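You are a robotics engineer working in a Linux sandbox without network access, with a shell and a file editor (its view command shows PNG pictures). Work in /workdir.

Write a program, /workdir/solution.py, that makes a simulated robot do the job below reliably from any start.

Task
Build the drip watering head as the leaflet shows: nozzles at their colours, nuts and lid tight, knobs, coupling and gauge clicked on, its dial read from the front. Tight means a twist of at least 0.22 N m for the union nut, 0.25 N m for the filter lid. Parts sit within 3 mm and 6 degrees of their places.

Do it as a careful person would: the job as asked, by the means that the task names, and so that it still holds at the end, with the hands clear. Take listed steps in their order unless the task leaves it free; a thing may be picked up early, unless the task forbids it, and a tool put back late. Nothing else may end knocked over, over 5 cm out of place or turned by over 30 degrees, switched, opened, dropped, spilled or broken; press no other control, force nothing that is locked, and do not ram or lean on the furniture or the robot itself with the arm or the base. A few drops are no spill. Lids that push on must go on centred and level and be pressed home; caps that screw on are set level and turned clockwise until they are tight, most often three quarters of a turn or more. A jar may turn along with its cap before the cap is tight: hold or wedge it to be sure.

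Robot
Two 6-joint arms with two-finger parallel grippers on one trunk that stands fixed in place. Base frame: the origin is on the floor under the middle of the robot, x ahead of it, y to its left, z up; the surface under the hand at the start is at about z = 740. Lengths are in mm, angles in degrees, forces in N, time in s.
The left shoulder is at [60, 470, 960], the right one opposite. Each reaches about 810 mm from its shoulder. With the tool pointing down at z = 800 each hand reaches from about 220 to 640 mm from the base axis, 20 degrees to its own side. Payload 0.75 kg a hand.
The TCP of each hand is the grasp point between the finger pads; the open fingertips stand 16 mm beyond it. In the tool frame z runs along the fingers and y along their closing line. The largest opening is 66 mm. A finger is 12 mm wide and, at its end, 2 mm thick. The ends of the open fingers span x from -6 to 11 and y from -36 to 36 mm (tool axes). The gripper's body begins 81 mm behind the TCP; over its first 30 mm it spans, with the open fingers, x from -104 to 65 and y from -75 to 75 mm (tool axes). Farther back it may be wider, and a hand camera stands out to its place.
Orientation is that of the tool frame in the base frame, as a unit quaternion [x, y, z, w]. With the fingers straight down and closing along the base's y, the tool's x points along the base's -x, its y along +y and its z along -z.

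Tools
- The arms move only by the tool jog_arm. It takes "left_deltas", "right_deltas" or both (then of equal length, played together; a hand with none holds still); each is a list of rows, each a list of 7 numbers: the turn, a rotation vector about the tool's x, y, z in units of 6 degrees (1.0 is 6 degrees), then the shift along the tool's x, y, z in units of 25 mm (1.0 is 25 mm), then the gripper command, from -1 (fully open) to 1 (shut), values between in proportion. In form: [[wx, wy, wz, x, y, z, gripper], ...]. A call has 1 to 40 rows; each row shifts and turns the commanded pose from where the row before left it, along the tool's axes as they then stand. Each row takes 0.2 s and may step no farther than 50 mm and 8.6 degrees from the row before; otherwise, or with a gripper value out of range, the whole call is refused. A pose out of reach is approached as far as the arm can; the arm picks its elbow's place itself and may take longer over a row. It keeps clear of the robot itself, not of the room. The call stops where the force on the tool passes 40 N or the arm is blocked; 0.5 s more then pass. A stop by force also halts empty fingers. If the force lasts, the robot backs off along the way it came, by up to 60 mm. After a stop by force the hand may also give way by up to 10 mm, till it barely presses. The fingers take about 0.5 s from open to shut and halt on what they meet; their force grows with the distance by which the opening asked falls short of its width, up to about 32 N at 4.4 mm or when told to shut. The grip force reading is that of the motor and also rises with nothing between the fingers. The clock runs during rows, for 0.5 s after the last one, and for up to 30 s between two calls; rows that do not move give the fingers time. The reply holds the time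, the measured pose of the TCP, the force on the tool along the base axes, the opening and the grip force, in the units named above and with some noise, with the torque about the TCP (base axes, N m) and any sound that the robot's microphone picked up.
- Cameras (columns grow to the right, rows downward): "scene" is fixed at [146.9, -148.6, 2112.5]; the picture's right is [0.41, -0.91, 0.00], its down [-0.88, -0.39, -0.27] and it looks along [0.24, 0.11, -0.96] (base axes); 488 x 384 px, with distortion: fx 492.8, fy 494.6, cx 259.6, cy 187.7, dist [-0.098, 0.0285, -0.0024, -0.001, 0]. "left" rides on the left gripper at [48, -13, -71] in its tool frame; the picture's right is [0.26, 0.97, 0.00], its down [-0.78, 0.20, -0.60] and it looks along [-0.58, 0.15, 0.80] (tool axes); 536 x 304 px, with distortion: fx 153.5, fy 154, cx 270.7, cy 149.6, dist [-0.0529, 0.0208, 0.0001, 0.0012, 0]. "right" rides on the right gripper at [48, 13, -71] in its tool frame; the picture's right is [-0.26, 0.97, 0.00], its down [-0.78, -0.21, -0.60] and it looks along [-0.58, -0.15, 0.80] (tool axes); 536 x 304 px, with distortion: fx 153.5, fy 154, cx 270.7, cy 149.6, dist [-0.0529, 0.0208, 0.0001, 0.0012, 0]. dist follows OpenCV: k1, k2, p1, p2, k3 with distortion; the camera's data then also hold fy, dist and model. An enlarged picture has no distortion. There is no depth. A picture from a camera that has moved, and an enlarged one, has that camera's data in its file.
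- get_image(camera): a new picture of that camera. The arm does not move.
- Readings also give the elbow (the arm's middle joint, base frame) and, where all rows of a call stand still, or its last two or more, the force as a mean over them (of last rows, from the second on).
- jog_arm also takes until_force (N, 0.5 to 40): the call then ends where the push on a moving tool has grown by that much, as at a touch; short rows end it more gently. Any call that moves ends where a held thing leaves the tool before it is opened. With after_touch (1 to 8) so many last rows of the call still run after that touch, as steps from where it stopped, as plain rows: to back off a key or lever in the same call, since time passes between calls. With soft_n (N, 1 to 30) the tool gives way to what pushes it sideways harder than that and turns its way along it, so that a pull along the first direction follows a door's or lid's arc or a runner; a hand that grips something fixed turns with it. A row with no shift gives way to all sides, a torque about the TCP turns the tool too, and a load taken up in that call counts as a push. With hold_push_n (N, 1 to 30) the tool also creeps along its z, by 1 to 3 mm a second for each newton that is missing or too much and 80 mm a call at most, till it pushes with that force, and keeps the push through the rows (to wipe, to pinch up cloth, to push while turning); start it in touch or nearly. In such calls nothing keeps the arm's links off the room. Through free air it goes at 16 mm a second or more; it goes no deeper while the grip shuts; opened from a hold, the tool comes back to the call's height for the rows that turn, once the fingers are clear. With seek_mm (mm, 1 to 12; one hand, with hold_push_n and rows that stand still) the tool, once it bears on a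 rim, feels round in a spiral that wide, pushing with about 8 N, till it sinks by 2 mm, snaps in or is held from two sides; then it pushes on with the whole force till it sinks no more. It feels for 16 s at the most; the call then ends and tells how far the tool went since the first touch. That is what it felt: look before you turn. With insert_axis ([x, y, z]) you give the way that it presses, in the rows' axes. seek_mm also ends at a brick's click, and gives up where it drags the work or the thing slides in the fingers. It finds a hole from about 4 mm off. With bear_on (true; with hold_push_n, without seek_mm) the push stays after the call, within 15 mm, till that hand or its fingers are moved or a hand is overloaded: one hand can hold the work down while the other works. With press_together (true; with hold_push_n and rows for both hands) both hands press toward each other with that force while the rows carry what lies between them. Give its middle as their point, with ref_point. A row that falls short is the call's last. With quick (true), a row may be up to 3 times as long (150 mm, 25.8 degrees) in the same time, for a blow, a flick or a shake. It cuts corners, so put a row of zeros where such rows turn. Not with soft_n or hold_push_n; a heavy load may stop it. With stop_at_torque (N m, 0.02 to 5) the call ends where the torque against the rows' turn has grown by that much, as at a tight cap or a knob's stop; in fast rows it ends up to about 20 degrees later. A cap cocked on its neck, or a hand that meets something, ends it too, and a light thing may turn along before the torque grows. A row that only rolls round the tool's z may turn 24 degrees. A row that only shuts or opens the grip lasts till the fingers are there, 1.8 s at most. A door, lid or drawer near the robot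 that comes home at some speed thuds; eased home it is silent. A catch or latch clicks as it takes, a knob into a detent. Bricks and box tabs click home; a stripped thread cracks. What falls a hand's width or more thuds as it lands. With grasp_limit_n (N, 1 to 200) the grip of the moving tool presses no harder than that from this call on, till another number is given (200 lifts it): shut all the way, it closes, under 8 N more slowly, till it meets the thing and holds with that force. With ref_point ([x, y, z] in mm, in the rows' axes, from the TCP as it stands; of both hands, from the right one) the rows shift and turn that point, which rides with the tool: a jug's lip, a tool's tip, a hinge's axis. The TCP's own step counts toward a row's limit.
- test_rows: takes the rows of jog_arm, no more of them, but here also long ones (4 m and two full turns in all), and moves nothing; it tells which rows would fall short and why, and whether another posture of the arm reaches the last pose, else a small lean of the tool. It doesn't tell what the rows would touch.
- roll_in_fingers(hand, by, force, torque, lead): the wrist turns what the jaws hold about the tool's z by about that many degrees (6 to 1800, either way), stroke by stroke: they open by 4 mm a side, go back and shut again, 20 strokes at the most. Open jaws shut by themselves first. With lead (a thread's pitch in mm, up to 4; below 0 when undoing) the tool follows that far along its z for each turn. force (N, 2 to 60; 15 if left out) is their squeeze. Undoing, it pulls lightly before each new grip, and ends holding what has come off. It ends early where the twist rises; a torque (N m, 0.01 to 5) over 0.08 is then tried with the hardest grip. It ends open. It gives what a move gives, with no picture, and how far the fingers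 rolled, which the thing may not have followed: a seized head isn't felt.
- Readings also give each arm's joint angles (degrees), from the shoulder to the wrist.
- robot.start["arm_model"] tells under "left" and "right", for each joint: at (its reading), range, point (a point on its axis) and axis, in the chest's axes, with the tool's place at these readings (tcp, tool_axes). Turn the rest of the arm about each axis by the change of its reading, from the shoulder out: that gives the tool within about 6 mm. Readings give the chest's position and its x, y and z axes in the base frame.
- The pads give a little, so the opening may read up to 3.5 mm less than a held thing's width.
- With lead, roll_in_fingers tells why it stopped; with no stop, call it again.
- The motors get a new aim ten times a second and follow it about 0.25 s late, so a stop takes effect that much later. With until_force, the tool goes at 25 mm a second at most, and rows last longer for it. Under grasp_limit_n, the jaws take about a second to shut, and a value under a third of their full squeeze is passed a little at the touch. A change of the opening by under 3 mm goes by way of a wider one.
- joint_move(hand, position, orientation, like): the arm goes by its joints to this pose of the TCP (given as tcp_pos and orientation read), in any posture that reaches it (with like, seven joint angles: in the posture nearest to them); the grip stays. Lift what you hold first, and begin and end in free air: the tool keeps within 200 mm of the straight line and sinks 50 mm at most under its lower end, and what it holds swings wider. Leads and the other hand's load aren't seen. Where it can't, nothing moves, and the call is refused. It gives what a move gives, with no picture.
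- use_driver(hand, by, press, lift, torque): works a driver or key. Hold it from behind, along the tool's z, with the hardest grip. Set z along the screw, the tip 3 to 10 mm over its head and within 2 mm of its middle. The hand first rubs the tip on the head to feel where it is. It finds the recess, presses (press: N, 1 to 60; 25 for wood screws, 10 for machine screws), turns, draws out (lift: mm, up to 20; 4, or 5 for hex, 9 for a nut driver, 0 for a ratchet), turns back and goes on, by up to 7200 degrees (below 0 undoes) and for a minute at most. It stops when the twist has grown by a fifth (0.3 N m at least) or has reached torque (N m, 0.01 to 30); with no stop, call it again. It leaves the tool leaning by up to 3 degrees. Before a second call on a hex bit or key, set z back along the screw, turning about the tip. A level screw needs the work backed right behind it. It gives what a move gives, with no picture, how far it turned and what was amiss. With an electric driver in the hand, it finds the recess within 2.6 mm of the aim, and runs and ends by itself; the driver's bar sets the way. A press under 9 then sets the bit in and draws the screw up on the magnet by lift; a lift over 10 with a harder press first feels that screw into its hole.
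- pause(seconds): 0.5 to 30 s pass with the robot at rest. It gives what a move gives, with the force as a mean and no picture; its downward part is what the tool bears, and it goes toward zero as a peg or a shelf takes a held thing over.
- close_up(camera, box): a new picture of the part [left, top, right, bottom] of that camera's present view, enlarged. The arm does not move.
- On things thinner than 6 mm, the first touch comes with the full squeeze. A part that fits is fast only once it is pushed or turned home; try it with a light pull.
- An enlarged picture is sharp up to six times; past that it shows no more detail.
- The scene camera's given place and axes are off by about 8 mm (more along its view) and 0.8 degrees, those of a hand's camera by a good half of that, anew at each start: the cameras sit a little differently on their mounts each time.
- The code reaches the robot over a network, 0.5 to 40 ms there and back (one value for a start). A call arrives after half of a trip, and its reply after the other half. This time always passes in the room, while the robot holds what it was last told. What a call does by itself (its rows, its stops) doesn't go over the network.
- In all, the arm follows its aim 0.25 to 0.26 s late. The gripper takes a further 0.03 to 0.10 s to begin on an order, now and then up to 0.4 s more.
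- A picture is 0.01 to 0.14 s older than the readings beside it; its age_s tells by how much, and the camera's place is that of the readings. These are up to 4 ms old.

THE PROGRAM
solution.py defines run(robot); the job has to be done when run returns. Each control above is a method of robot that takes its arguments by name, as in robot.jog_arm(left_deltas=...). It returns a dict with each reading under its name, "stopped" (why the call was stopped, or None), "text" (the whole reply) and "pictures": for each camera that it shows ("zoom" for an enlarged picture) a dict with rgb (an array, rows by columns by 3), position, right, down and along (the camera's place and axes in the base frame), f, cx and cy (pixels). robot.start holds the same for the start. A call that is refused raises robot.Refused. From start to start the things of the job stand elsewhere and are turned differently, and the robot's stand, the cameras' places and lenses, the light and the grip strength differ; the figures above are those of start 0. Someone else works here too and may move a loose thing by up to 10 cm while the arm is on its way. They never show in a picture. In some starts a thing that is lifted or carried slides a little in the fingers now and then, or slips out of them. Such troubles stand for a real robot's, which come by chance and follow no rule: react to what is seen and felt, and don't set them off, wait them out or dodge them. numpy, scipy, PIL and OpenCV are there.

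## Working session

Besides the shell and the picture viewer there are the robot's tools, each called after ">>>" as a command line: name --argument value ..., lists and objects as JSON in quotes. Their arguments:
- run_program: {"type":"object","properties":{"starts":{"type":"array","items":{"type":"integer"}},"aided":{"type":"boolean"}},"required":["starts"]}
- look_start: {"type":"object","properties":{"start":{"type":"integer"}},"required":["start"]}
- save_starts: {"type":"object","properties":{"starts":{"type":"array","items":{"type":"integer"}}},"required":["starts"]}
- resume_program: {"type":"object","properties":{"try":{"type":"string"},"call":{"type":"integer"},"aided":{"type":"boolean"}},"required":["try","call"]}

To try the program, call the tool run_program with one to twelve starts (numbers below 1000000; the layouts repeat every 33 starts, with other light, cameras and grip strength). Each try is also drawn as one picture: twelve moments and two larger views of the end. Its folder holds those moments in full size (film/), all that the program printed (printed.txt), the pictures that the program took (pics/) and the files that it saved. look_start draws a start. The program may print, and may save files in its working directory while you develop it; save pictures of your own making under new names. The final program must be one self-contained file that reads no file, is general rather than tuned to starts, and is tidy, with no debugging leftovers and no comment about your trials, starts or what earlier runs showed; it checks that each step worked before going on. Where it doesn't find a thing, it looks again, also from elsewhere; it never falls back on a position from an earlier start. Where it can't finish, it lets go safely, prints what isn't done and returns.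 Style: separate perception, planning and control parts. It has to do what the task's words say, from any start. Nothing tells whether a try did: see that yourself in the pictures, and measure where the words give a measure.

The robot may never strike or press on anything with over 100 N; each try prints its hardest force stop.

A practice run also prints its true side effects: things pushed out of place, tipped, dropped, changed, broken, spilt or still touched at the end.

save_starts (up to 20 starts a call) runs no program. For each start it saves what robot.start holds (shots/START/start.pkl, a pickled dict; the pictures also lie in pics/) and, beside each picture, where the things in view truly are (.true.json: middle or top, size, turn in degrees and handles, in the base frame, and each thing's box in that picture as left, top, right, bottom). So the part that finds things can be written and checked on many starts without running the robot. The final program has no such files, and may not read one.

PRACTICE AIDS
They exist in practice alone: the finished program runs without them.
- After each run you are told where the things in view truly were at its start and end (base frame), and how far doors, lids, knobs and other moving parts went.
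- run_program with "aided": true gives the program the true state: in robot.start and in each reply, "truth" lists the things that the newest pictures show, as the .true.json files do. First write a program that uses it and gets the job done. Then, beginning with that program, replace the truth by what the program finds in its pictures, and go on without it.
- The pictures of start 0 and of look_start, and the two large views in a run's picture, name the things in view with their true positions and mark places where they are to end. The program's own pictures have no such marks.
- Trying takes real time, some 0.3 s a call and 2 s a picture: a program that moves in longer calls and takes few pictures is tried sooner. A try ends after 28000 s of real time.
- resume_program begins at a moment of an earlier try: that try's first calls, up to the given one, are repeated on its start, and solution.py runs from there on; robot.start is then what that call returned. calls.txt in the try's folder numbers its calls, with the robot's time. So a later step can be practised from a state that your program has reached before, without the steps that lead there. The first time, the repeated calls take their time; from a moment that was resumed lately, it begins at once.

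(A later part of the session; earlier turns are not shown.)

>>> run_program --starts '[283,265,275,281,266,271]' --aided true

```text
start 283: the program ran to its end; ended at 2226 s after 1070 calls; force stops 0; side effects: none; picture: runs/040_start283/film.png
truly, at the start (base frame, mm): manifold plate middle [406.0, -71.0, 779.0], turned -1.0 degrees; rubber seal middle [440.0, 300.0, 757.0], turned -90.0 degrees; red nozzle middle [505.0, 230.0, 771.0], turned -90.0 degrees; rubber seal middle [440.0, 230.0, 757.0], turned -90.0 degrees; blue nozzle middle [505.0, 160.0, 771.0], turned -90.0 degrees; rubber seal middle [440.0, 160.0, 757.0], turned -90.0 degrees; yellow nozzle middle [505.0, 300.0, 771.0], turned -90.0 degrees; filter screen middle [505.0, -212.0, 772.0], turned -86.0 degrees; filter gasket middle [455.0, -360.0, 757.0], turned -90.0 degrees; union nut middle [579.0, 287.0, 756.0], turned -61.0 degrees; valve knob middle [643.0, 300.0, 758.0], turned -90.0 degrees; union nut middle [557.0, 211.0, 756.0], turned -161.0 degrees; valve knob middle [657.0, 227.0, 758.0], turned -58.0 degrees; union nut middle [575.0, 155.0, 756.0], turned -90.0 degrees; valve knob middle [643.0, 160.0, 758.0], turned -90.0 degrees; filter lid middle [545.0, -270.0, 763.0], turned -90.0 degrees
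truly, at the end (base frame, mm): manifold plate middle [334.0, -15.0, 779.0], turned 0.0 degrees; rubber seal middle [440.0, 300.0, 757.0], turned -90.0 degrees; red nozzle middle [505.0, 230.0, 771.0], turned -90.0 degrees; rubber seal middle [440.0, 230.0, 757.0], turned -90.0 degrees; blue nozzle middle [505.0, 160.0, 771.0], turned -90.0 degrees; rubber seal middle [440.0, 160.0, 757.0], turned -90.0 degrees; yellow nozzle middle [505.0, 300.0, 771.0], turned -90.0 degrees; filter screen middle [335.0, 52.0, 806.0], turned -57.0 degrees; filter gasket middle [334.0, 50.0, 804.0], turned -30.0 degrees; union nut middle [579.0, 287.0, 756.0], turned -61.0 degrees; valve knob middle [643.0, 300.0, 758.0], turned -90.0 degrees; union nut middle [557.0, 211.0, 756.0], turned -161.0 degrees; valve knob middle [657.0, 227.0, 758.0], turned -58.0 degrees; union nut middle [575.0, 155.0, 756.0], turned -90.0 degrees; valve knob middle [643.0, 160.0, 758.0], turned -90.0 degrees; filter lid middle [545.0, -270.0, 763.0], turned -90.0 degrees
Trouble: stopped in row 5 (left hand): the held thing left the tool; the commanded pose is now the measured one
Trouble: no filter gasket is to be found
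Trouble: no filter gasket is to be found
Trouble: no filter gasket is to be found
Trouble: no filter gasket is to be found
Trouble: no filter gasket is to be found
Trouble: no filter gasket is to be found
Trouble: no filter gasket is to be found

start 265: the program ran to its end; ended at 2079 s after 1011 calls; force stops 0; side effects: none; picture: runs/040_start265/film.png
truly, at the start (base frame, mm): manifold plate middle [435.0, 94.0, 779.0], turned 166.0 degrees; rubber seal middle [490.0, 450.0, 757.0], turned -90.0 degrees; red nozzle middle [555.0, 380.0, 771.0], turned -90.0 degrees; rubber seal middle [490.0, 380.0, 757.0], turned -90.0 degrees; blue nozzle middle [555.0, 310.0, 771.0], turned -90.0 degrees; rubber seal middle [490.0, 310.0, 757.0], turned -90.0 degrees; yellow nozzle middle [555.0, 450.0, 771.0], turned -90.0 degrees; filter screen middle [650.0, -81.0, 772.0], turned 143.0 degrees; filter gasket middle [495.0, -221.0, 757.0], turned -86.0 degrees; union nut middle [625.0, 455.0, 756.0], turned -90.0 degrees; valve knob middle [693.0, 450.0, 758.0], turned -90.0 degrees; union nut middle [643.0, 396.0, 756.0], turned -172.0 degrees; valve knob middle [693.0, 380.0, 758.0], turned -90.0 degrees; union nut middle [625.0, 305.0, 756.0], turned -90.0 degrees; valve knob middle [693.0, 310.0, 758.0], turned -90.0 degrees; filter lid middle [578.0, -125.0, 763.0], turned -86.0 degrees
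truly, at the end (base frame, mm): manifold plate middle [359.0, 91.0, 779.0], turned 166.0 degrees; rubber seal middle [490.0, 450.0, 757.0], turned -90.0 degrees; red nozzle middle [555.0, 380.0, 771.0], turned -90.0 degrees; rubber seal middle [490.0, 380.0, 757.0], turned -90.0 degrees; blue nozzle middle [555.0, 310.0, 771.0], turned -90.0 degrees; rubber seal middle [490.0, 310.0, 757.0], turned -90.0 degrees; yellow nozzle middle [555.0, 450.0, 771.0], turned -90.0 degrees; filter screen middle [343.0, 28.0, 806.0], turned -59.0 degrees; filter gasket middle [343.0, 27.0, 804.0], turned -41.0 degrees; union nut middle [625.0, 455.0, 756.0], turned -90.0 degrees; valve knob middle [693.0, 450.0, 758.0], turned -90.0 degrees; union nut middle [643.0, 396.0, 756.0], turned -172.0 degrees; valve knob middle [693.0, 380.0, 758.0], turned -90.0 degrees; union nut middle [625.0, 305.0, 756.0], turned -90.0 degrees; valve knob middle [693.0, 310.0, 758.0], turned -90.0 degrees; filter lid middle [578.0, -125.0, 763.0], turned -86.0 degrees
Trouble: no filter gasket is to be found
Trouble: no filter gasket is to be found
Trouble: no filter gasket is to be found
Trouble: no filter gasket is to be found
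Trouble: no filter gasket is to be found
Trouble: no filter gasket is to be found
Trouble: no filter gasket is to be found

start 275: the program ran to its end; ended at 2134 s after 1156 calls; force stops 0; side effects: none; picture: runs/040_start275/film.png
truly, at the start (base frame, mm): manifold plate middle [394.0, 100.0, 779.0], turned -94.0 degrees; rubber seal middle [440.0, 455.0, 757.0], turned -91.0 degrees; red nozzle middle [504.0, 384.0, 771.0], turned -91.0 degrees; rubber seal middle [439.0, 385.0, 757.0], turned -91.0 degrees; blue nozzle middle [504.0, 314.0, 771.0], turned -91.0 degrees; rubber seal middle [439.0, 315.0, 757.0], turned -91.0 degrees; yellow nozzle middle [505.0, 454.0, 771.0], turned -91.0 degrees; filter screen middle [599.0, 183.0, 764.0], turned 169.0 degrees; filter gasket middle [430.0, -209.0, 757.0], turned -87.0 degrees; union nut middle [575.0, 459.0, 756.0], turned -91.0 degrees; valve knob middle [643.0, 453.0, 758.0], turned -91.0 degrees; union nut middle [574.0, 384.0, 756.0], turned -91.0 degrees; valve knob middle [650.0, 395.0, 758.0], turned -117.0 degrees; union nut middle [574.0, 309.0, 756.0], turned -91.0 degrees; valve knob middle [660.0, 308.0, 758.0], turned 141.0 degrees; filter lid middle [514.0, -114.0, 763.0], turned -87.0 degrees
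truly, at the end (base frame, mm): manifold plate middle [394.0, 100.0, 779.0], turned -94.0 degrees; rubber seal middle [440.0, 455.0, 757.0], turned -91.0 degrees; red nozzle middle [504.0, 384.0, 771.0], turned -91.0 degrees; rubber seal middle [439.0, 385.0, 757.0], turned -91.0 degrees; blue nozzle middle [504.0, 314.0, 771.0], turned -91.0 degrees; rubber seal middle [439.0, 315.0, 757.0], turned -91.0 degrees; yellow nozzle middle [505.0, 454.0, 771.0], turned -91.0 degrees; filter screen middle [460.0, 96.0, 806.0], turned 149.0 degrees; filter gasket middle [459.0, 96.0, 813.0], turned -15.0 degrees; union nut middle [575.0, 459.0, 756.0], turned -91.0 degrees; valve knob middle [643.0, 453.0, 758.0], turned -91.0 degrees; union nut middle [574.0, 384.0, 756.0], turned -91.0 degrees; valve knob middle [650.0, 395.0, 758.0], turned -117.0 degrees; union nut middle [574.0, 309.0, 756.0], turned -91.0 degrees; valve knob middle [660.0, 308.0, 758.0], turned 141.0 degrees; filter lid middle [515.0, -115.0, 763.0], turned -87.0 degrees
Trouble: the filter gasket is not seen in its place
Trouble: stopped in row 4 (left hand): the held thing left the tool; the commanded pose is now the measured one
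Trouble: stopped in row 4 (left hand): the held thing left the tool; the commanded pose is now the measured one
Trouble: stopped in row 7 (left hand): the held thing left the tool; the commanded pose is now the measured one
Trouble: the filter gasket is not seen any more
Trouble: no filter gasket is to be found
Trouble: no filter gasket is to be found
Trouble: no filter gasket is to be found
Trouble: no filter gasket is to be found
Trouble: no filter gasket is to be found
Trouble: no filter gasket is to be found
Trouble: no filter gasket is to be found

start 281: the program ran to its end; ended at 2306 s after 1182 calls; force stops 0; side effects: none; picture: runs/040_start281/film.png
truly, at the start (base frame, mm): manifold plate middle [527.0, 96.0, 779.0], turned 94.0 degrees; rubber seal middle [485.0, 453.0, 757.0], turned -90.0 degrees; red nozzle middle [550.0, 384.0, 771.0], turned -90.0 degrees; rubber seal middle [485.0, 383.0, 757.0], turned -90.0 degrees; blue nozzle middle [551.0, 314.0, 771.0], turned -90.0 degrees; rubber seal middle [486.0, 313.0, 757.0], turned -90.0 degrees; yellow nozzle middle [550.0, 454.0, 771.0], turned -90.0 degrees; filter screen middle [647.0, -263.0, 772.0], turned -50.0 degrees; filter gasket middle [499.0, -222.0, 757.0], turned -88.0 degrees; union nut middle [620.0, 459.0, 756.0], turned -90.0 degrees; valve knob middle [688.0, 455.0, 758.0], turned -90.0 degrees; union nut middle [630.0, 370.0, 756.0], turned 44.0 degrees; valve knob middle [688.0, 385.0, 758.0], turned -90.0 degrees; union nut middle [621.0, 309.0, 756.0], turned -90.0 degrees; valve knob middle [689.0, 315.0, 758.0], turned -90.0 degrees; filter lid middle [594.0, -123.0, 763.0], turned 158.0 degrees
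truly, at the end (base frame, mm): manifold plate middle [320.0, 94.0, 779.0], turned 94.0 degrees; rubber seal middle [485.0, 453.0, 757.0], turned -90.0 degrees; red nozzle middle [550.0, 384.0, 771.0], turned -90.0 degrees; rubber seal middle [485.0, 383.0, 757.0], turned -90.0 degrees; blue nozzle middle [551.0, 314.0, 771.0], turned -90.0 degrees; rubber seal middle [486.0, 313.0, 757.0], turned -90.0 degrees; yellow nozzle middle [550.0, 454.0, 771.0], turned -90.0 degrees; filter screen middle [255.0, 90.0, 806.0], turned -1.0 degrees; filter gasket middle [254.0, 88.0, 804.0], turned -25.0 degrees; union nut middle [620.0, 459.0, 756.0], turned -90.0 degrees; valve knob middle [688.0, 455.0, 758.0], turned -90.0 degrees; union nut middle [630.0, 370.0, 756.0], turned 44.0 degrees; valve knob middle [688.0, 385.0, 758.0], turned -90.0 degrees; union nut middle [621.0, 309.0, 756.0], turned -90.0 degrees; valve knob middle [689.0, 315.0, 758.0], turned -90.0 degrees; filter lid middle [594.0, -123.0, 763.0], turned 158.0 degrees
Trouble: stopped in row 14 (right hand): the held thing left the tool; the commanded pose is now the measured one
Trouble: stopped in row 4 (left hand): the held thing left the tool; the commanded pose is now the measured one
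Trouble: the filter gasket is not seen any more
Trouble: the filter gasket is not seen any more
Trouble: stopped in row 4 (left hand): the held thing left the tool; the commanded pose is now the measured one
Trouble: the filter gasket is not seen any more
Trouble: no filter gasket is to be found
Trouble: no filter gasket is to be found
Trouble: no filter gasket is to be found
Trouble: no filter gasket is to be found
Trouble: no filter gasket is to be found
Trouble: no filter gasket is to be found
Trouble: no filter gasket is to be found

start 266: the program ran to its end; ended at 2186 s after 1101 calls; force stops 0; side effects: none; picture: runs/040_start266/film.png
truly, at the start (base frame, mm): manifold plate middle [541.0, 46.0, 779.0], turned -97.0 degrees; rubber seal middle [440.0, 400.0, 757.0], turned -90.0 degrees; red nozzle middle [505.0, 330.0, 771.0], turned -90.0 degrees; rubber seal middle [440.0, 330.0, 757.0], turned -90.0 degrees; blue nozzle middle [505.0, 260.0, 771.0], turned -90.0 degrees; rubber seal middle [440.0, 260.0, 757.0], turned -90.0 degrees; yellow nozzle middle [505.0, 400.0, 771.0], turned -90.0 degrees; filter screen middle [580.0, -333.0, 772.0], turned 160.0 degrees; filter gasket middle [449.0, -266.0, 757.0], turned -87.0 degrees; union nut middle [574.0, 422.0, 756.0], turned -45.0 degrees; valve knob middle [643.0, 400.0, 758.0], turned -90.0 degrees; union nut middle [571.0, 344.0, 756.0], turned -156.0 degrees; valve knob middle [643.0, 330.0, 758.0], turned -90.0 degrees; union nut middle [575.0, 255.0, 756.0], turned -90.0 degrees; valve knob middle [643.0, 260.0, 758.0], turned -90.0 degrees; filter lid middle [534.0, -171.0, 763.0], turned -87.0 degrees
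truly, at the end (base frame, mm): manifold plate middle [313.0, 38.0, 779.0], turned -96.0 degrees; red nozzle middle [505.0, 330.0, 771.0], turned -90.0 degrees; blue nozzle middle [505.0, 260.0, 771.0], turned -90.0 degrees; rubber seal middle [440.0, 260.0, 757.0], turned -90.0 degrees; yellow nozzle middle [505.0, 400.0, 771.0], turned -90.0 degrees; filter screen middle [379.0, 31.0, 806.0], turned -176.0 degrees; filter gasket middle [378.0, 32.0, 804.0], turned -33.0 degrees; union nut middle [574.0, 422.0, 756.0], turned -45.0 degrees; valve knob middle [643.0, 400.0, 758.0], turned -90.0 degrees; union nut middle [571.0, 344.0, 756.0], turned -156.0 degrees; valve knob middle [643.0, 330.0, 758.0], turned -90.0 degrees; union nut middle [575.0, 255.0, 756.0], turned -90.0 degrees; valve knob middle [643.0, 260.0, 758.0], turned -90.0 degrees; filter lid middle [534.0, -171.0, 763.0], turned -87.0 degrees; hose coupling middle [539.0, -266.0, 774.0], turned -87.0 degrees; pressure gauge middle [621.0, -207.0, 764.0], turned -87.0 degrees
Trouble: stopped in row 7 (left hand): the held thing left the tool; the commanded pose is now the measured one
Trouble: the filter gasket is not seen any more
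Trouble: no filter gasket is to be found
Trouble: no filter gasket is to be found
Trouble: no filter gasket is to be found
Trouble: no filter gasket is to be found
Trouble: no filter gasket is to be found
Trouble: no filter gasket is to be found
Trouble: no filter gasket is to be found

start 271: the program ran to its end; ended at 2661 s after 1267 calls; force stops 0; side effects: none; picture: runs/040_start271/film.png
truly, at the start (base frame, mm): manifold plate middle [510.0, 101.0, 779.0], turned -166.0 degrees; rubber seal middle [440.0, 450.0, 757.0], turned -90.0 degrees; red nozzle middle [505.0, 380.0, 771.0], turned -90.0 degrees; rubber seal middle [440.0, 380.0, 757.0], turned -90.0 degrees; blue nozzle middle [505.0, 310.0, 771.0], turned -90.0 degrees; rubber seal middle [440.0, 310.0, 757.0], turned -90.0 degrees; yellow nozzle middle [505.0, 450.0, 771.0], turned -90.0 degrees; filter screen middle [623.0, -86.0, 772.0], turned 14.0 degrees; filter gasket middle [448.0, -210.0, 757.0], turned -89.0 degrees; union nut middle [575.0, 455.0, 756.0], turned -90.0 degrees; valve knob middle [643.0, 450.0, 758.0], turned -90.0 degrees; union nut middle [575.0, 380.0, 756.0], turned -90.0 degrees; valve knob middle [662.0, 399.0, 758.0], turned -110.0 degrees; union nut middle [575.0, 305.0, 756.0], turned -90.0 degrees; valve knob middle [658.0, 317.0, 758.0], turned 35.0 degrees; filter lid middle [537.0, -119.0, 763.0], turned -89.0 degrees
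truly, at the end (base frame, mm): manifold plate middle [346.0, 59.0, 779.0], turned -162.0 degrees; rubber seal middle [440.0, 450.0, 757.0], turned -90.0 degrees; red nozzle middle [505.0, 380.0, 771.0], turned -90.0 degrees; rubber seal middle [440.0, 380.0, 757.0], turned -90.0 degrees; blue nozzle middle [505.0, 310.0, 771.0], turned -90.0 degrees; rubber seal middle [440.0, 310.0, 757.0], turned -90.0 degrees; yellow nozzle middle [505.0, 450.0, 771.0], turned -90.0 degrees; filter screen middle [365.0, -3.0, 806.0], turned 44.0 degrees; filter gasket middle [365.0, -4.0, 813.0], turned -78.0 degrees; union nut middle [575.0, 455.0, 756.0], turned -90.0 degrees; valve knob middle [643.0, 450.0, 758.0], turned -90.0 degrees; union nut middle [575.0, 380.0, 756.0], turned -90.0 degrees; valve knob middle [662.0, 399.0, 758.0], turned -110.0 degrees; union nut middle [575.0, 305.0, 756.0], turned -90.0 degrees; valve knob middle [658.0, 317.0, 758.0], turned 35.0 degrees; filter lid middle [537.0, -120.0, 763.0], turned -89.0 degrees
Trouble: the filter gasket is not seen in its place
Trouble: stopped in row 8 (left hand): the held thing left the tool; the commanded pose is now the measured one
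Trouble: stopped in row 8 (right hand): the held thing left the tool; the commanded pose is now the measured one
Trouble: stopped in row 3 (right hand): the held thing left the tool; the commanded pose is now the measured one
Trouble: the filter gasket is not seen in its place
Trouble: stopped in row 3 (right hand): the held thing left the tool; the commanded pose is now the measured one
Trouble: no filter gasket is to be found
Trouble: no filter gasket is to be found
Trouble: no filter gasket is to be found
Trouble: no filter gasket is to be found
Trouble: no filter gasket is to be found
Trouble: no filter gasket is to be found
Trouble: no filter gasket is to be found
```

```bash
cd /workdir && ls src && wc -l src/* && ls runs | tail -20 && cat build.sh
```

```text
10_geometry.py
20_models.py
30_vision.py
35_finding.py
37_fallen.py
40_calibration.py
50_planning.py
60_control.py
70_lookout.py
80_skills.py
90_job.py
   178 src/10_geometry.py
   274 src/20_models.py
   187 src/30_vision.py
   262 src/35_finding.py
    85 src/37_fallen.py
   107 src/40_calibration.py
   414 src/50_planning.py
   295 src/60_control.py
   237 src/70_lookout.py
   302 src/80_skills.py
   159 src/90_job.py
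  2500 total
037_start263
038_start265
038_start266
038_start267
038_start268
038_start269
038_start271
038_start273
038_start274
038_start275
038_start280
038_start281
038_start283
039_start269
040_start265
040_start266
040_start271
040_start275
040_start281
040_start283
#!/bin/bash
# ./build.sh -> clean solution; ./build.sh dev [files] -> traced one
cd /workdir; cat src/*.py dev/dbg.py > dev/L.py
if [ "$1" = dev ]; then shift; cat src/*.py dev/dbg.py dev/trace.py "$@" > solution.py; else cat src/*.py > solution.py; fi
python3 -m py_compile solution.py && wc -l solution.py; python3 -m pyflakes solution.py 2>/dev/null | head
```

```bash
cd /workdir && cat src/90_job.py
```

```text
# ======================================================================================
# The job
# ======================================================================================

class Job:
    def __init__(self, robot):
        self.body, self.bench = Body(robot), Bench(seats=leaflet_steps(list(NOZZLES)))
        self.planner = Planner(self.bench, self.body.calibration.arms)
        self.lookout = Lookout(self.body, self.bench)
        self.hands = Hands(self.body, self.bench, self.lookout, self.planner)
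        self.vain_searches = Counter()

    def get_ready(self):
        self.body.park(Room(self.bench))
        self.lookout.calibrate()
        self.bench.seats = leaflet_steps(self.lookout.label_colours())
        self.lookout.search(np.array([self.bench.plate.x, -200, TABLE]), 30)
        self.bench.outline_boards()

    def find(self, kind):
        """A loose part of a kind: of those that are well seen, the nearest one to the robot."""
        if kind in self.bench.missing() and self.vain_searches[kind] < 2:
            lost = [(self.lookout.search_fallen, 20)] if kind in self.bench.last_seen else []
            for search, views in lost + [(self.lookout.search, 30), (self.lookout.search_fallen, 80)]:
                if kind in self.bench.missing():
                    search(self.bench.last_seen.get(kind, self.bench.plate.pose[:3, 3]), views, kind)
            self.vain_searches[kind] += kind in self.bench.missing()
        parts = [part for part in self.bench.loose if part.kind is kind]
        if not parts:
            raise Trouble(f"no {kind.name} is to be found")
        return min(parts, key=lambda part: length(part.centre[:2]) + 1000 * (part.score < WELL_SEEN))

    def bring(self, seat):
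        """Takes a part to its seat, by way of the table where one grip does not do; gives the arm that put it on."""
        for _ in range(8):
            part = self.find(seat.kind)
            transfer, last = self.planner.next_move(part, seat)
            if self.hands.approach(part, transfer):
                arm = self.body.arms[transfer.hand]
                self.hands.pick(part, transfer)
                if last:
                    self.hands.insert(arm, seat, transfer.target)
                    return arm
                self.hands.put_down(arm, transfer.target)
        raise Trouble(f"the {seat.kind.name} cannot be brought to its place")

    def clear_away(self, part, keep_out):
        transfer = self.planner.to_table(part, keep_out=keep_out)
        if transfer.cost == np.inf:
            raise Trouble(f"the {part.kind.name} cannot be taken out of the plate's way")
        if self.hands.approach(part, transfer):
            self.hands.pick(part, transfer)
            self.hands.put_down(self.body.arms[transfer.hand], transfer.target)

    def place_plate(self):
        """Slides the plate to where the hands reach all that is left to do."""
        for _ in range(10):
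            shift = self.planner.plate_goal()
            if shift is None:
                return
            way = self.planner.swept(shift)
            blocking = [part for part in self.bench.loose
                        if cv2.pointPolygonTest(way, tuple(part.centre[:2]), True) > -part.kind.radius - 15]
            if blocking:
                self.clear_away(blocking[0], way)
            else:
                self.hands.drag(self.planner.next_stroke(shift))
                self.body.park(Room(self.bench))
                self.lookout.locate_plate()
                for arm in self.body.arms.values():
                    self.lookout.sight_plate(arm, [(270, 15, 0)])

    def check(self, seat, arm=None):
        if not self.lookout.see_seated(seat, arm):
            raise Trouble(f"the {seat.kind.name} is not seen in its place")

    def fill(self, seat):
        """Does what is still to be done at a seat."""
        self.empty_hands()
        self.place_plate()
        self.check(seat, self.bring(seat) if seat.height is None else None)
        for _ in range(2):
            if not seat.fast:
                self.check(seat, self.hands.screw(seat) if seat.fastening == "screw" else self.hands.press(seat))
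        if not seat.fast and seat.kind not in RINGS:        # a ring is also pressed flat by the part that follows it
            raise Trouble(f"the {seat.kind.name} is not fast")
        seat.done = True

    def empty_hands(self):
        for arm in self.body.arms.values():
            if arm.load:
                self.hands.put_down(arm, self.planner.to_rest(arm.hand, arm.load, arm.held.centre))

    def note_loss(self, arm):
        """A part has left the fingers; if that was over its seat, it may be in place."""
        lost, arm.load = arm.held, None
        self.bench.last_seen[lost.kind] = lost.centre
        seat = self.bench.open_seats[0]
        if seat.kind is lost.kind and length((self.bench.place(seat) - lost.centre)[:2]) < 15:
            seat.height = seat.rest if seat.fastening == "screw" else seat.home

    def withdraw(self):
        """Takes the hands up and out of the work; a hand keeps the part that it carries."""
        for arm in self.body.arms.values():
            if arm.load and not arm.holding:
                self.note_loss(arm)
        for arm in self.body.arms.values():
            self.body.play({arm: arm.ease()})
            if not arm.load:
                arm.open_to(min(66, arm.gap + 12))
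            if arm.tool[2, 3] < TABLE + 140:
                self.body.move({arm: [drawn_in(arm.chain, shifted(arm.tool, z * UP)) for z in (15, 35, 60)]}, pace=10)

    def recover(self):
        self.withdraw()
        self.lookout.locate_plate()
        self.empty_hands()
        for seat in self.bench.open_seats[:1]:
            for below in self.bench.beneath(seat):
                self.check(below)

    @staticmethod
    def succeeds(step, *arguments):
        try:
            step(*arguments)
        except (Trouble, ValueError, LookupError, ArithmeticError, cv2.error) as trouble:
            print("Trouble:", trouble)
            return False
        return True

    def attempt(self, tries, step, *arguments):
        for _ in range(tries):
            if self.succeeds(step, *arguments):
                return True
            self.succeeds(self.recover)
        return False

    def build(self):
        failures = Counter()
        while self.bench.open_seats and failures[self.bench.open_seats[0]] < 10 and sum(failures.values()) < 40:
            seat = self.bench.open_seats[0]
            failures[seat] += not self.attempt(1, self.fill, seat)

    def finish(self):
        self.empty_hands()
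        self.body.park(Room(self.bench))

    def run(self):
        if self.attempt(3, self.get_ready):
            self.build()
        self.attempt(3, self.finish)
        for seat in self.bench.open_seats:
            print("Not done:", seat.kind.name)


def run(robot):
    Job(robot).run()
```

```bash
cd /workdir && cat src/80_skills.py
```

```text
# ======================================================================================
# Control: what the hands do
# ======================================================================================

class Hands:
    """Takes parts, puts them on and fastens them."""

    FINE = (0.3, 0.3, 1.5, 1, 1, 2)
    FEWEST_DEGREES = 700        # a thread that jams sooner is cocked, and is turned back
    QUICK_DEGREES = 850         # from here on its end may come within the next stroke
    PECKS = [(0, 0), (0, 0), (0.9, 0), (-0.9, 0), (0, 0.9), (0, -0.9), (1.2, 1.2), (-1.2, -1.2), (1.2, -1.2), (-1.2, 1.2)]

    def __init__(self, body, bench, lookout, planner):
        self.body, self.bench, self.lookout, self.planner = body, bench, lookout, planner

    def travel(self, arm, goal):
        self.body.travel({arm: goal}, Room(self.bench))

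    # --- Taking and putting down ------------------------------------------------------

    def approach(self, part, transfer):
        """Brings the open hand over a part; tells whether the part is as the transfer expects it."""
        arm, before, dial = self.body.arms[transfer.hand], part.pose, part.dial
        tool = part.pose @ transfer.twist @ inverse(transfer.hold)
        arm.grip = 1 - (66 if part.kind is GASKET else transfer.gap) / 33
        self.travel(arm, shifted(tool, UP * (part.hull[:, 2].max() + 40 - carry(tool, FINGERTIP)[2])))
        if not self.lookout.see_part(arm, part, 24):
            self.bench.loose.remove(part)
            self.bench.last_seen[part.kind] = part.centre
            self.lookout.take_parts(arm.look(around(part.centre, 110, 0, 0)))
            self.lookout.search(part.centre, 2)
            return False
        change, tool = twist_between(before, part.pose), part.pose @ transfer.twist @ inverse(transfer.hold)
        same = length(change[:3]) < 8 and length(change[3:]) < 6 and abs(wrap(part.dial - dial)) < 5
        return same and reach_cost(arm.chain, tool) < np.inf and arm.chain.span(tool) < arm.chain.REACH - 9

    def push_gasket(self, arm, part, grasp, side):
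        """Pushes the gasket against the boss of its holder, which leaves room for a finger on one side."""
        def centred():
            return shifted(grasp(), -side * (GASKET_WALL + 0.8) * part.pose[:3, 1] - 1.5 * UP)

        arm.move(shifted(centred(), 10 * UP), pace=15)
        self.lookout.see_part(arm, part, 4)
        arm.settle(shifted(centred(), 7 * UP), slack=(0.6, 0.6, 2, 1, 1, 2), tries=4)
        arm.sink(centred())
        out = side * part.pose[:3, 1]
        arm.creep(shifted(centred(), 9.5 * out))
        arm.move(shifted(centred(), 5 * out), shifted(centred(), 5 * out + 10 * UP), pace=6)
        part.pose = shifted(part.pose, 2 * out)

    def pick(self, part, transfer):
        arm, kind = self.body.arms[transfer.hand], part.kind
        part.pose, part.dial = part.pose @ transfer.twist, part.dial - heading(transfer.twist[:, 0])

        def grasp():
            return part.pose @ inverse(transfer.hold)

        side = np.sign(inverse(transfer.hold)[1, 3]) * by_wall(transfer.hold)
        width = GASKET.height if side else kind.grip_width
        if side and angle_between(part.pose[:3, 2], UP) < 6 and part.pose[2, 3] > BOARD + 0.5:
            self.push_gasket(arm, part, grasp, side)
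        arm.grip = 1 - transfer.gap / 33
        clear = max(part.hull[:, 2].max() - carry(grasp(), FINGERTIP)[2], 0)
        arm.move(shifted(grasp(), UP * (clear + 8)), pace=15)
        if not self.lookout.see_part(arm, part, 10 if kind is GASKET else 6):
            raise Trouble(f"the {kind.name} is not seen any more")
        arm.settle(shifted(grasp(), UP * (clear + 5)), slack=self.FINE if kind in RINGS else (0.7, 0.7, 2, 1, 1, 2), tries=5)
        arm.sink(shifted(grasp(), -1.2 * UP * (kind is GASKET)))        # it is so low that the fingertips may well touch down
        hold = inverse(arm.tool) @ part.pose
        arm.open_to(0, grasp_limit_n=kind.squeeze)
        self.body.call("pause", seconds=0.5)
        if not max(2, width - 4.5) < arm.gap < width + 2.5:
            raise Trouble(f"the fingers closed to {arm.gap:.0f} mm on the {kind.name}")
        hold[1, 3] = np.sign(hold[1, 3]) * GASKET_WALL if side else 0
        self.bench.loose.remove(part)
        arm.load, arm.load_gap = Part(kind, hold, dial=part.dial), arm.gap
        arm.move(shifted(arm.tool, 22 * UP), pace=6)
        self.lookout.see_held(arm, sure=False)

    def let_go(self, arm, push=0.0):
        """Opens the fingers a little and lifts them clear of the part."""
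        part, play, arm.load = arm.held, 6.5 if by_wall(arm.load.pose) else 9, None
        self.body.play({arm: arm.ease(push)})
        arm.open_to(min(66, arm.load_gap + play))
        clear = part.hull[:, 2].max() - carry(arm.tool, FINGERTIP)[2]
        arm.move(shifted(arm.tool, UP * (clear + 22)), pace=10)

    def put_down(self, arm, target):
        """Sets the part that is in the hand on the table."""
        def tool():
            return target @ inverse(arm.load.pose)

        self.travel(arm, shifted(tool(), 25 * UP))
        self.lookout.see_held(arm)
        arm.move(shifted(tool(), 8 * UP), pace=10)
        arm.settle(shifted(tool(), 7 * UP), arm.load.pose[:3, 3], slack=(3, 3, 2, 0.8, 0.8, 3), tries=3)
        for depth in (-4, -2, 0, 2, 4, 6, 8):
            arm.creep(shifted(tool(), -depth * UP))
            if arm.held.pose[2, 3] > target[2, 3] - depth + 2:
                break
        self.bench.loose.append(arm.held)
        self.let_go(arm)

    # --- Putting on -------------------------------------------------------------------

    def lower(self, arm, seat, base):
        """Takes the held part down an upright line through `base`; tells whether it got to its rest."""
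        def height():
            return arm.held.pose[2, 3] - base[2, 3]

        def tool(z):
            return shifted(base, UP * z) @ inverse(arm.load.pose)

        if seat.kind in RINGS:
            tips = carry(inverse(arm.load.pose), finger_skin(arm.gap))[:, 2].min()
            rest = max(seat.rest, seat.rim + 0.7 - tips)
            arm.sink(tool(rest + 0.7), arm.load.pose[:3, 3])
            arm.settle(tool(rest), arm.load.pose[:3, 3], slack=(0.25, 0.25, 1, 1.5, 1.5, 3), tries=6)
            return height() < rest + 3
        push, stalls, clicks, self.body.latched = 0, 0, seat.fastening == "click", False
        with contextlib.suppress(Stopped):
            for _ in range(40):
                was = height()
                step = 1 if push else stalls + (2.5 if clicks else np.clip((was - seat.rest) / 2, 2.5, 9))
                arm.creep(tool(max(was - step, seat.rest - 3)), push, arm.load.pose[:3, 3])
                gained, depth = was - height(), seat.rim - height()
                if depth < -1:      # still in the air, where a push would take the hand aside
                    stalls = stalls + 1 if gained < 0.8 else 0
                else:
                    push, stalls = push + (3 if gained < 0.8 else -min(push, 3) if gained > 2.5 else 0), 0
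                if clicks and push and length((arm.held.pose - base)[:2, 3]) > 4.3:
                    return self.body.latched or depth > 8
                hardest = 3 if not clicks else 6 if depth < 1 else 12 if depth < 3 else 24
                if self.body.latched or push > hardest or stalls > 3 or arm.force > 33 or height() < seat.rest - 4:
                    break
        return self.body.latched or height() < (seat.rim - 5 if clicks else min((seat.rim + seat.rest) / 2, seat.rest + 4))

    def insert(self, arm, seat, target):
        """Puts the part that is in the hand on its seat."""
        plate = self.bench.plate.pose
        yaw = heading((inverse(plate) @ target)[:, 0])

        def place(z, offset=(0, 0)):
            return plate @ pose((*offset, 0)) @ seat.at(z, -arm.load.dial if seat.kind is GAUGE else yaw)

        def tool(z, offset=(0, 0)):
            return place(z, offset) @ inverse(arm.load.pose)

        def look(radius, fresh=False):
            self.lookout.see_held(arm)
            return self.lookout.see_plate(arm, arm.look(around(self.bench.place(seat, min(seat.rim, 80)), radius, 25, 5)), fresh)

        self.travel(arm, tool(seat.rim + 25))
        plate = look(65, fresh=True)
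        for offset in self.PECKS[:2 if seat.kind in RINGS else None]:
            arm.move(tool(seat.rim + 5), pace=10)
            plate = look(42)
            arm.settle(tool(seat.rim + 3.5, offset), arm.load.pose[:3, 3], slack=self.FINE, tries=7)
            if self.lower(arm, seat, place(0, offset)):
                seat.height = seat.rest if seat.fastening == "screw" else seat.home
                self.let_go(arm, push=3 * (seat.fastening == "click"))
                seat.fast = seat.fastening == "click" and self.body.latched
                return
            self.body.play({arm: arm.ease()})
        raise Trouble(f"the {seat.kind.name} does not go on")

    def press(self, seat):
        """Presses a part from above till it clicks, or a ring gently till it lies flat; gives the arm that did it."""
        hand, tool = self.planner.pressing(seat)
        arm, (gap, top) = self.body.arms[hand], PRESSED[seat.kind]
        arm.grip, clear = 1 - 52 / 33, 18 + seat.kind.height - top
        self.travel(arm, shifted(self.bench.plate.pose @ tool, (clear + 27) * UP))
        tool = self.lookout.see_plate(arm, arm.look(around(self.bench.place(seat, 55), 65, 25, 5)), fresh=True) @ tool
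        arm.grip = 1 - gap / 33
        arm.move(shifted(tool, (clear + 5) * UP), pace=10)
        arm.settle(shifted(tool, (clear + 2) * UP), slack=(0.4, 0.4, 2, 2, 2, 3), tries=5)
        arm.sink(shifted(tool, 4 * UP))
        self.body.latched = False
        with contextlib.suppress(Stopped):
            for push in range(0, 4 if seat.kind in RINGS else 34, 3):
                arm.creep(shifted(tool, -UP), push)
                if self.body.latched or arm.force > 35:
                    break
        self.body.play({arm: arm.ease()})
        arm.move(shifted(arm.tool, (clear + 22) * UP), pace=10)
        arm.open_to(52)
        seat.fast = self.body.latched
        return arm

    # --- Screwing ---------------------------------------------------------------------

    def screw(self, seat):
        """Turns a nut or a lid clockwise, stroke by stroke, till it is tight; gives the arm that did it."""
        arm, gap = self.body.arms[self.planner.screwing(self.bench.place(seat))], min(66, seat.kind.grip_width + 12)
        tips, plate = seat.home + (9 if seat.kind is LID else -1.5), self.bench.plate.pose

        def tool(z):
            place = carry(plate, (seat.x, seat.y, z + FINGERTIP[2]))
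            return pose(place, tool_turn(heading(place - arm.chain.shoulder) + 150))

        def turn(stroke):
            arm.open_to(0, grasp_limit_n=200)
            if not -6 < arm.gap - seat.kind.grip_width < 3:
                raise Trouble(f"the fingers closed to {arm.gap:.0f} mm on the {seat.kind.name}")
            begin = arm.rolled
            try:
                outcome = stroke()
            finally:
                seat.turned += arm.rolled - begin
            self.body.play({arm: arm.ease()})
            arm.open_to(gap)
            return outcome

        arm.grip = 1 - gap / 33
        self.travel(arm, tool(seat.rest + 50))
        plate = self.lookout.see_plate(arm, arm.look(around(self.bench.place(seat, 55), 65, 25, 5)), fresh=True)
        arm.move(tool(seat.rest + seat.kind.height + 5), pace=15)
        plate = self.lookout.see_plate(arm, arm.look(around(self.bench.place(seat, 55), 50, 25, 5)))
        arm.settle(tool(seat.rest + seat.kind.height + 3), (0, 0, 16), slack=(0.5, 0.5, 2, 0.7, 0.7, 3), tries=5)
        arm.sink(tool(tips))
        stiff = tight = False
        for _ in range(9):
            arm.settle(tool(tips), (0, 0, 16), slack=(0.4, 0.4, 1.5, 0.7, 0.7, 5), tries=4)
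            tight = stiff and turn(lambda: self.tighten(arm))
            if tight:
                break
            stiff = not stiff and turn(lambda: self.spin(arm, 10 if seat.turned < self.QUICK_DEGREES else 4))
            arm.roll(-150 - arm.rolled, 22)
            arm.learn_lead(0.4)
        seat.fast = tight and seat.turned > self.FEWEST_DEGREES
        if seat.fast:
            seat.height = seat.home
        elif tight:
            for _ in range(int(seat.turned / 300) + 2):
                arm.roll(150 - arm.rolled, 22)
                turn(lambda: arm.roll(-300, 10))
            seat.turned = 0.0
        arm.move(shifted(arm.tool, UP * (seat.height + seat.kind.height + 22 - tips)), pace=10)
        return arm

    @staticmethod
    def spin(arm, step):
        """One stroke of the wrist; tells whether the thread grew stiff."""
        while arm.rolled < 145:
            if not arm.roll(min(150 - arm.rolled, 39 * step), step, stop_at_torque=0.16) or arm.roll_lag > 1.6:
                return True
        return False

    @staticmethod
    def tighten(arm):
        """Turns on in small steps; tells whether that took a firm twist, which shows in how far the wrist lags."""
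        twists = [0]
        while len(twists) < 17 and twists[-1] < 0.6:
            arm.roll(2, 2)
            twists.append(arm.roll_lag * arm.STIFFNESS[5])
        return max(twists) > 0.36 and twists[-1] > 0.21

    # --- Shifting the plate -----------------------------------------------------------

    def drag(self, shift):
        """Both hands take a post of the plate each and slide it over the table."""
        grips = {self.body.arms[hand]: grip for hand, grip in self.planner.pulling_grips(shift).items()}
        tools, planned = {}, self.bench.plate.pose
        for arm, (_, gap) in grips.items():
            arm.grip = 1 - gap / 33
        self.body.travel({arm: shifted(tool, 70 * UP) for arm, (tool, _) in grips.items()}, Room(self.bench))
        for arm, (tool, _) in grips.items():
            view = arm.look(around(carry(tool, FINGERTIP), 70, 10, 30))
            tools[arm] = self.lookout.see_plate(arm, view, fresh=not tools) @ inverse(planned) @ tool
            if length((tools[arm] - tool)[:3, 3]) > 20:
                raise Trouble("the plate has moved")
        self.body.move({arm: arm.straight([shifted(tool, 42 * UP)]) for arm, tool in tools.items()}, pace=15)
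        for arm, tool in tools.items():
            arm.settle(shifted(tool, 40 * UP), slack=(0.8, 0.8, 3, 2, 2, 3), tries=3)
            arm.sink(tool)
            arm.grip = 1.0
        self.body.play({arm: arm.still(5) for arm in tools}, grasp_limit_n=200)
        try:
            self.pull(list(tools), shift)
        finally:
            for arm in tools:
                arm.lead = np.zeros(6)
            self.body.play({arm: arm.ease() for arm in tools})
            for arm, (_, gap) in grips.items():
                arm.grip = 1 - gap / 33
            self.body.play({arm: arm.still(3) for arm in tools})
            self.body.move({arm: [drawn_in(arm.chain, shifted(arm.tool, z * UP)) for z in (15, 35, 75)] for arm in tools}, pace=12)

    def pull(self, arms, shift):
        """The arms learn from step to step by how much they must lead; a slight lift eases the plate."""
        starts, plate = {arm: arm.tool for arm in arms}, self.bench.plate
        count = int(length(shift) / 18) + 1
        for arm in arms:
            arm.lead += arm.give_for(3 * UP, FINGERTIP)
        for share in np.r_[np.arange(1, count + 1) / count, 1]:
            if min(arm.gap for arm in arms) < 20:
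                break
            self.body.move({arm: [arm.posture(shifted(starts[arm], share * shift))] for arm in arms}, pace=8, rest=False)
            x, y, _ = np.mean([(arm.tool - starts[arm])[:3, 3] for arm in arms], axis=0)
            self.bench.plate = Mark(plate.x + x, plate.y + y, TABLE, plate.yaw)
```

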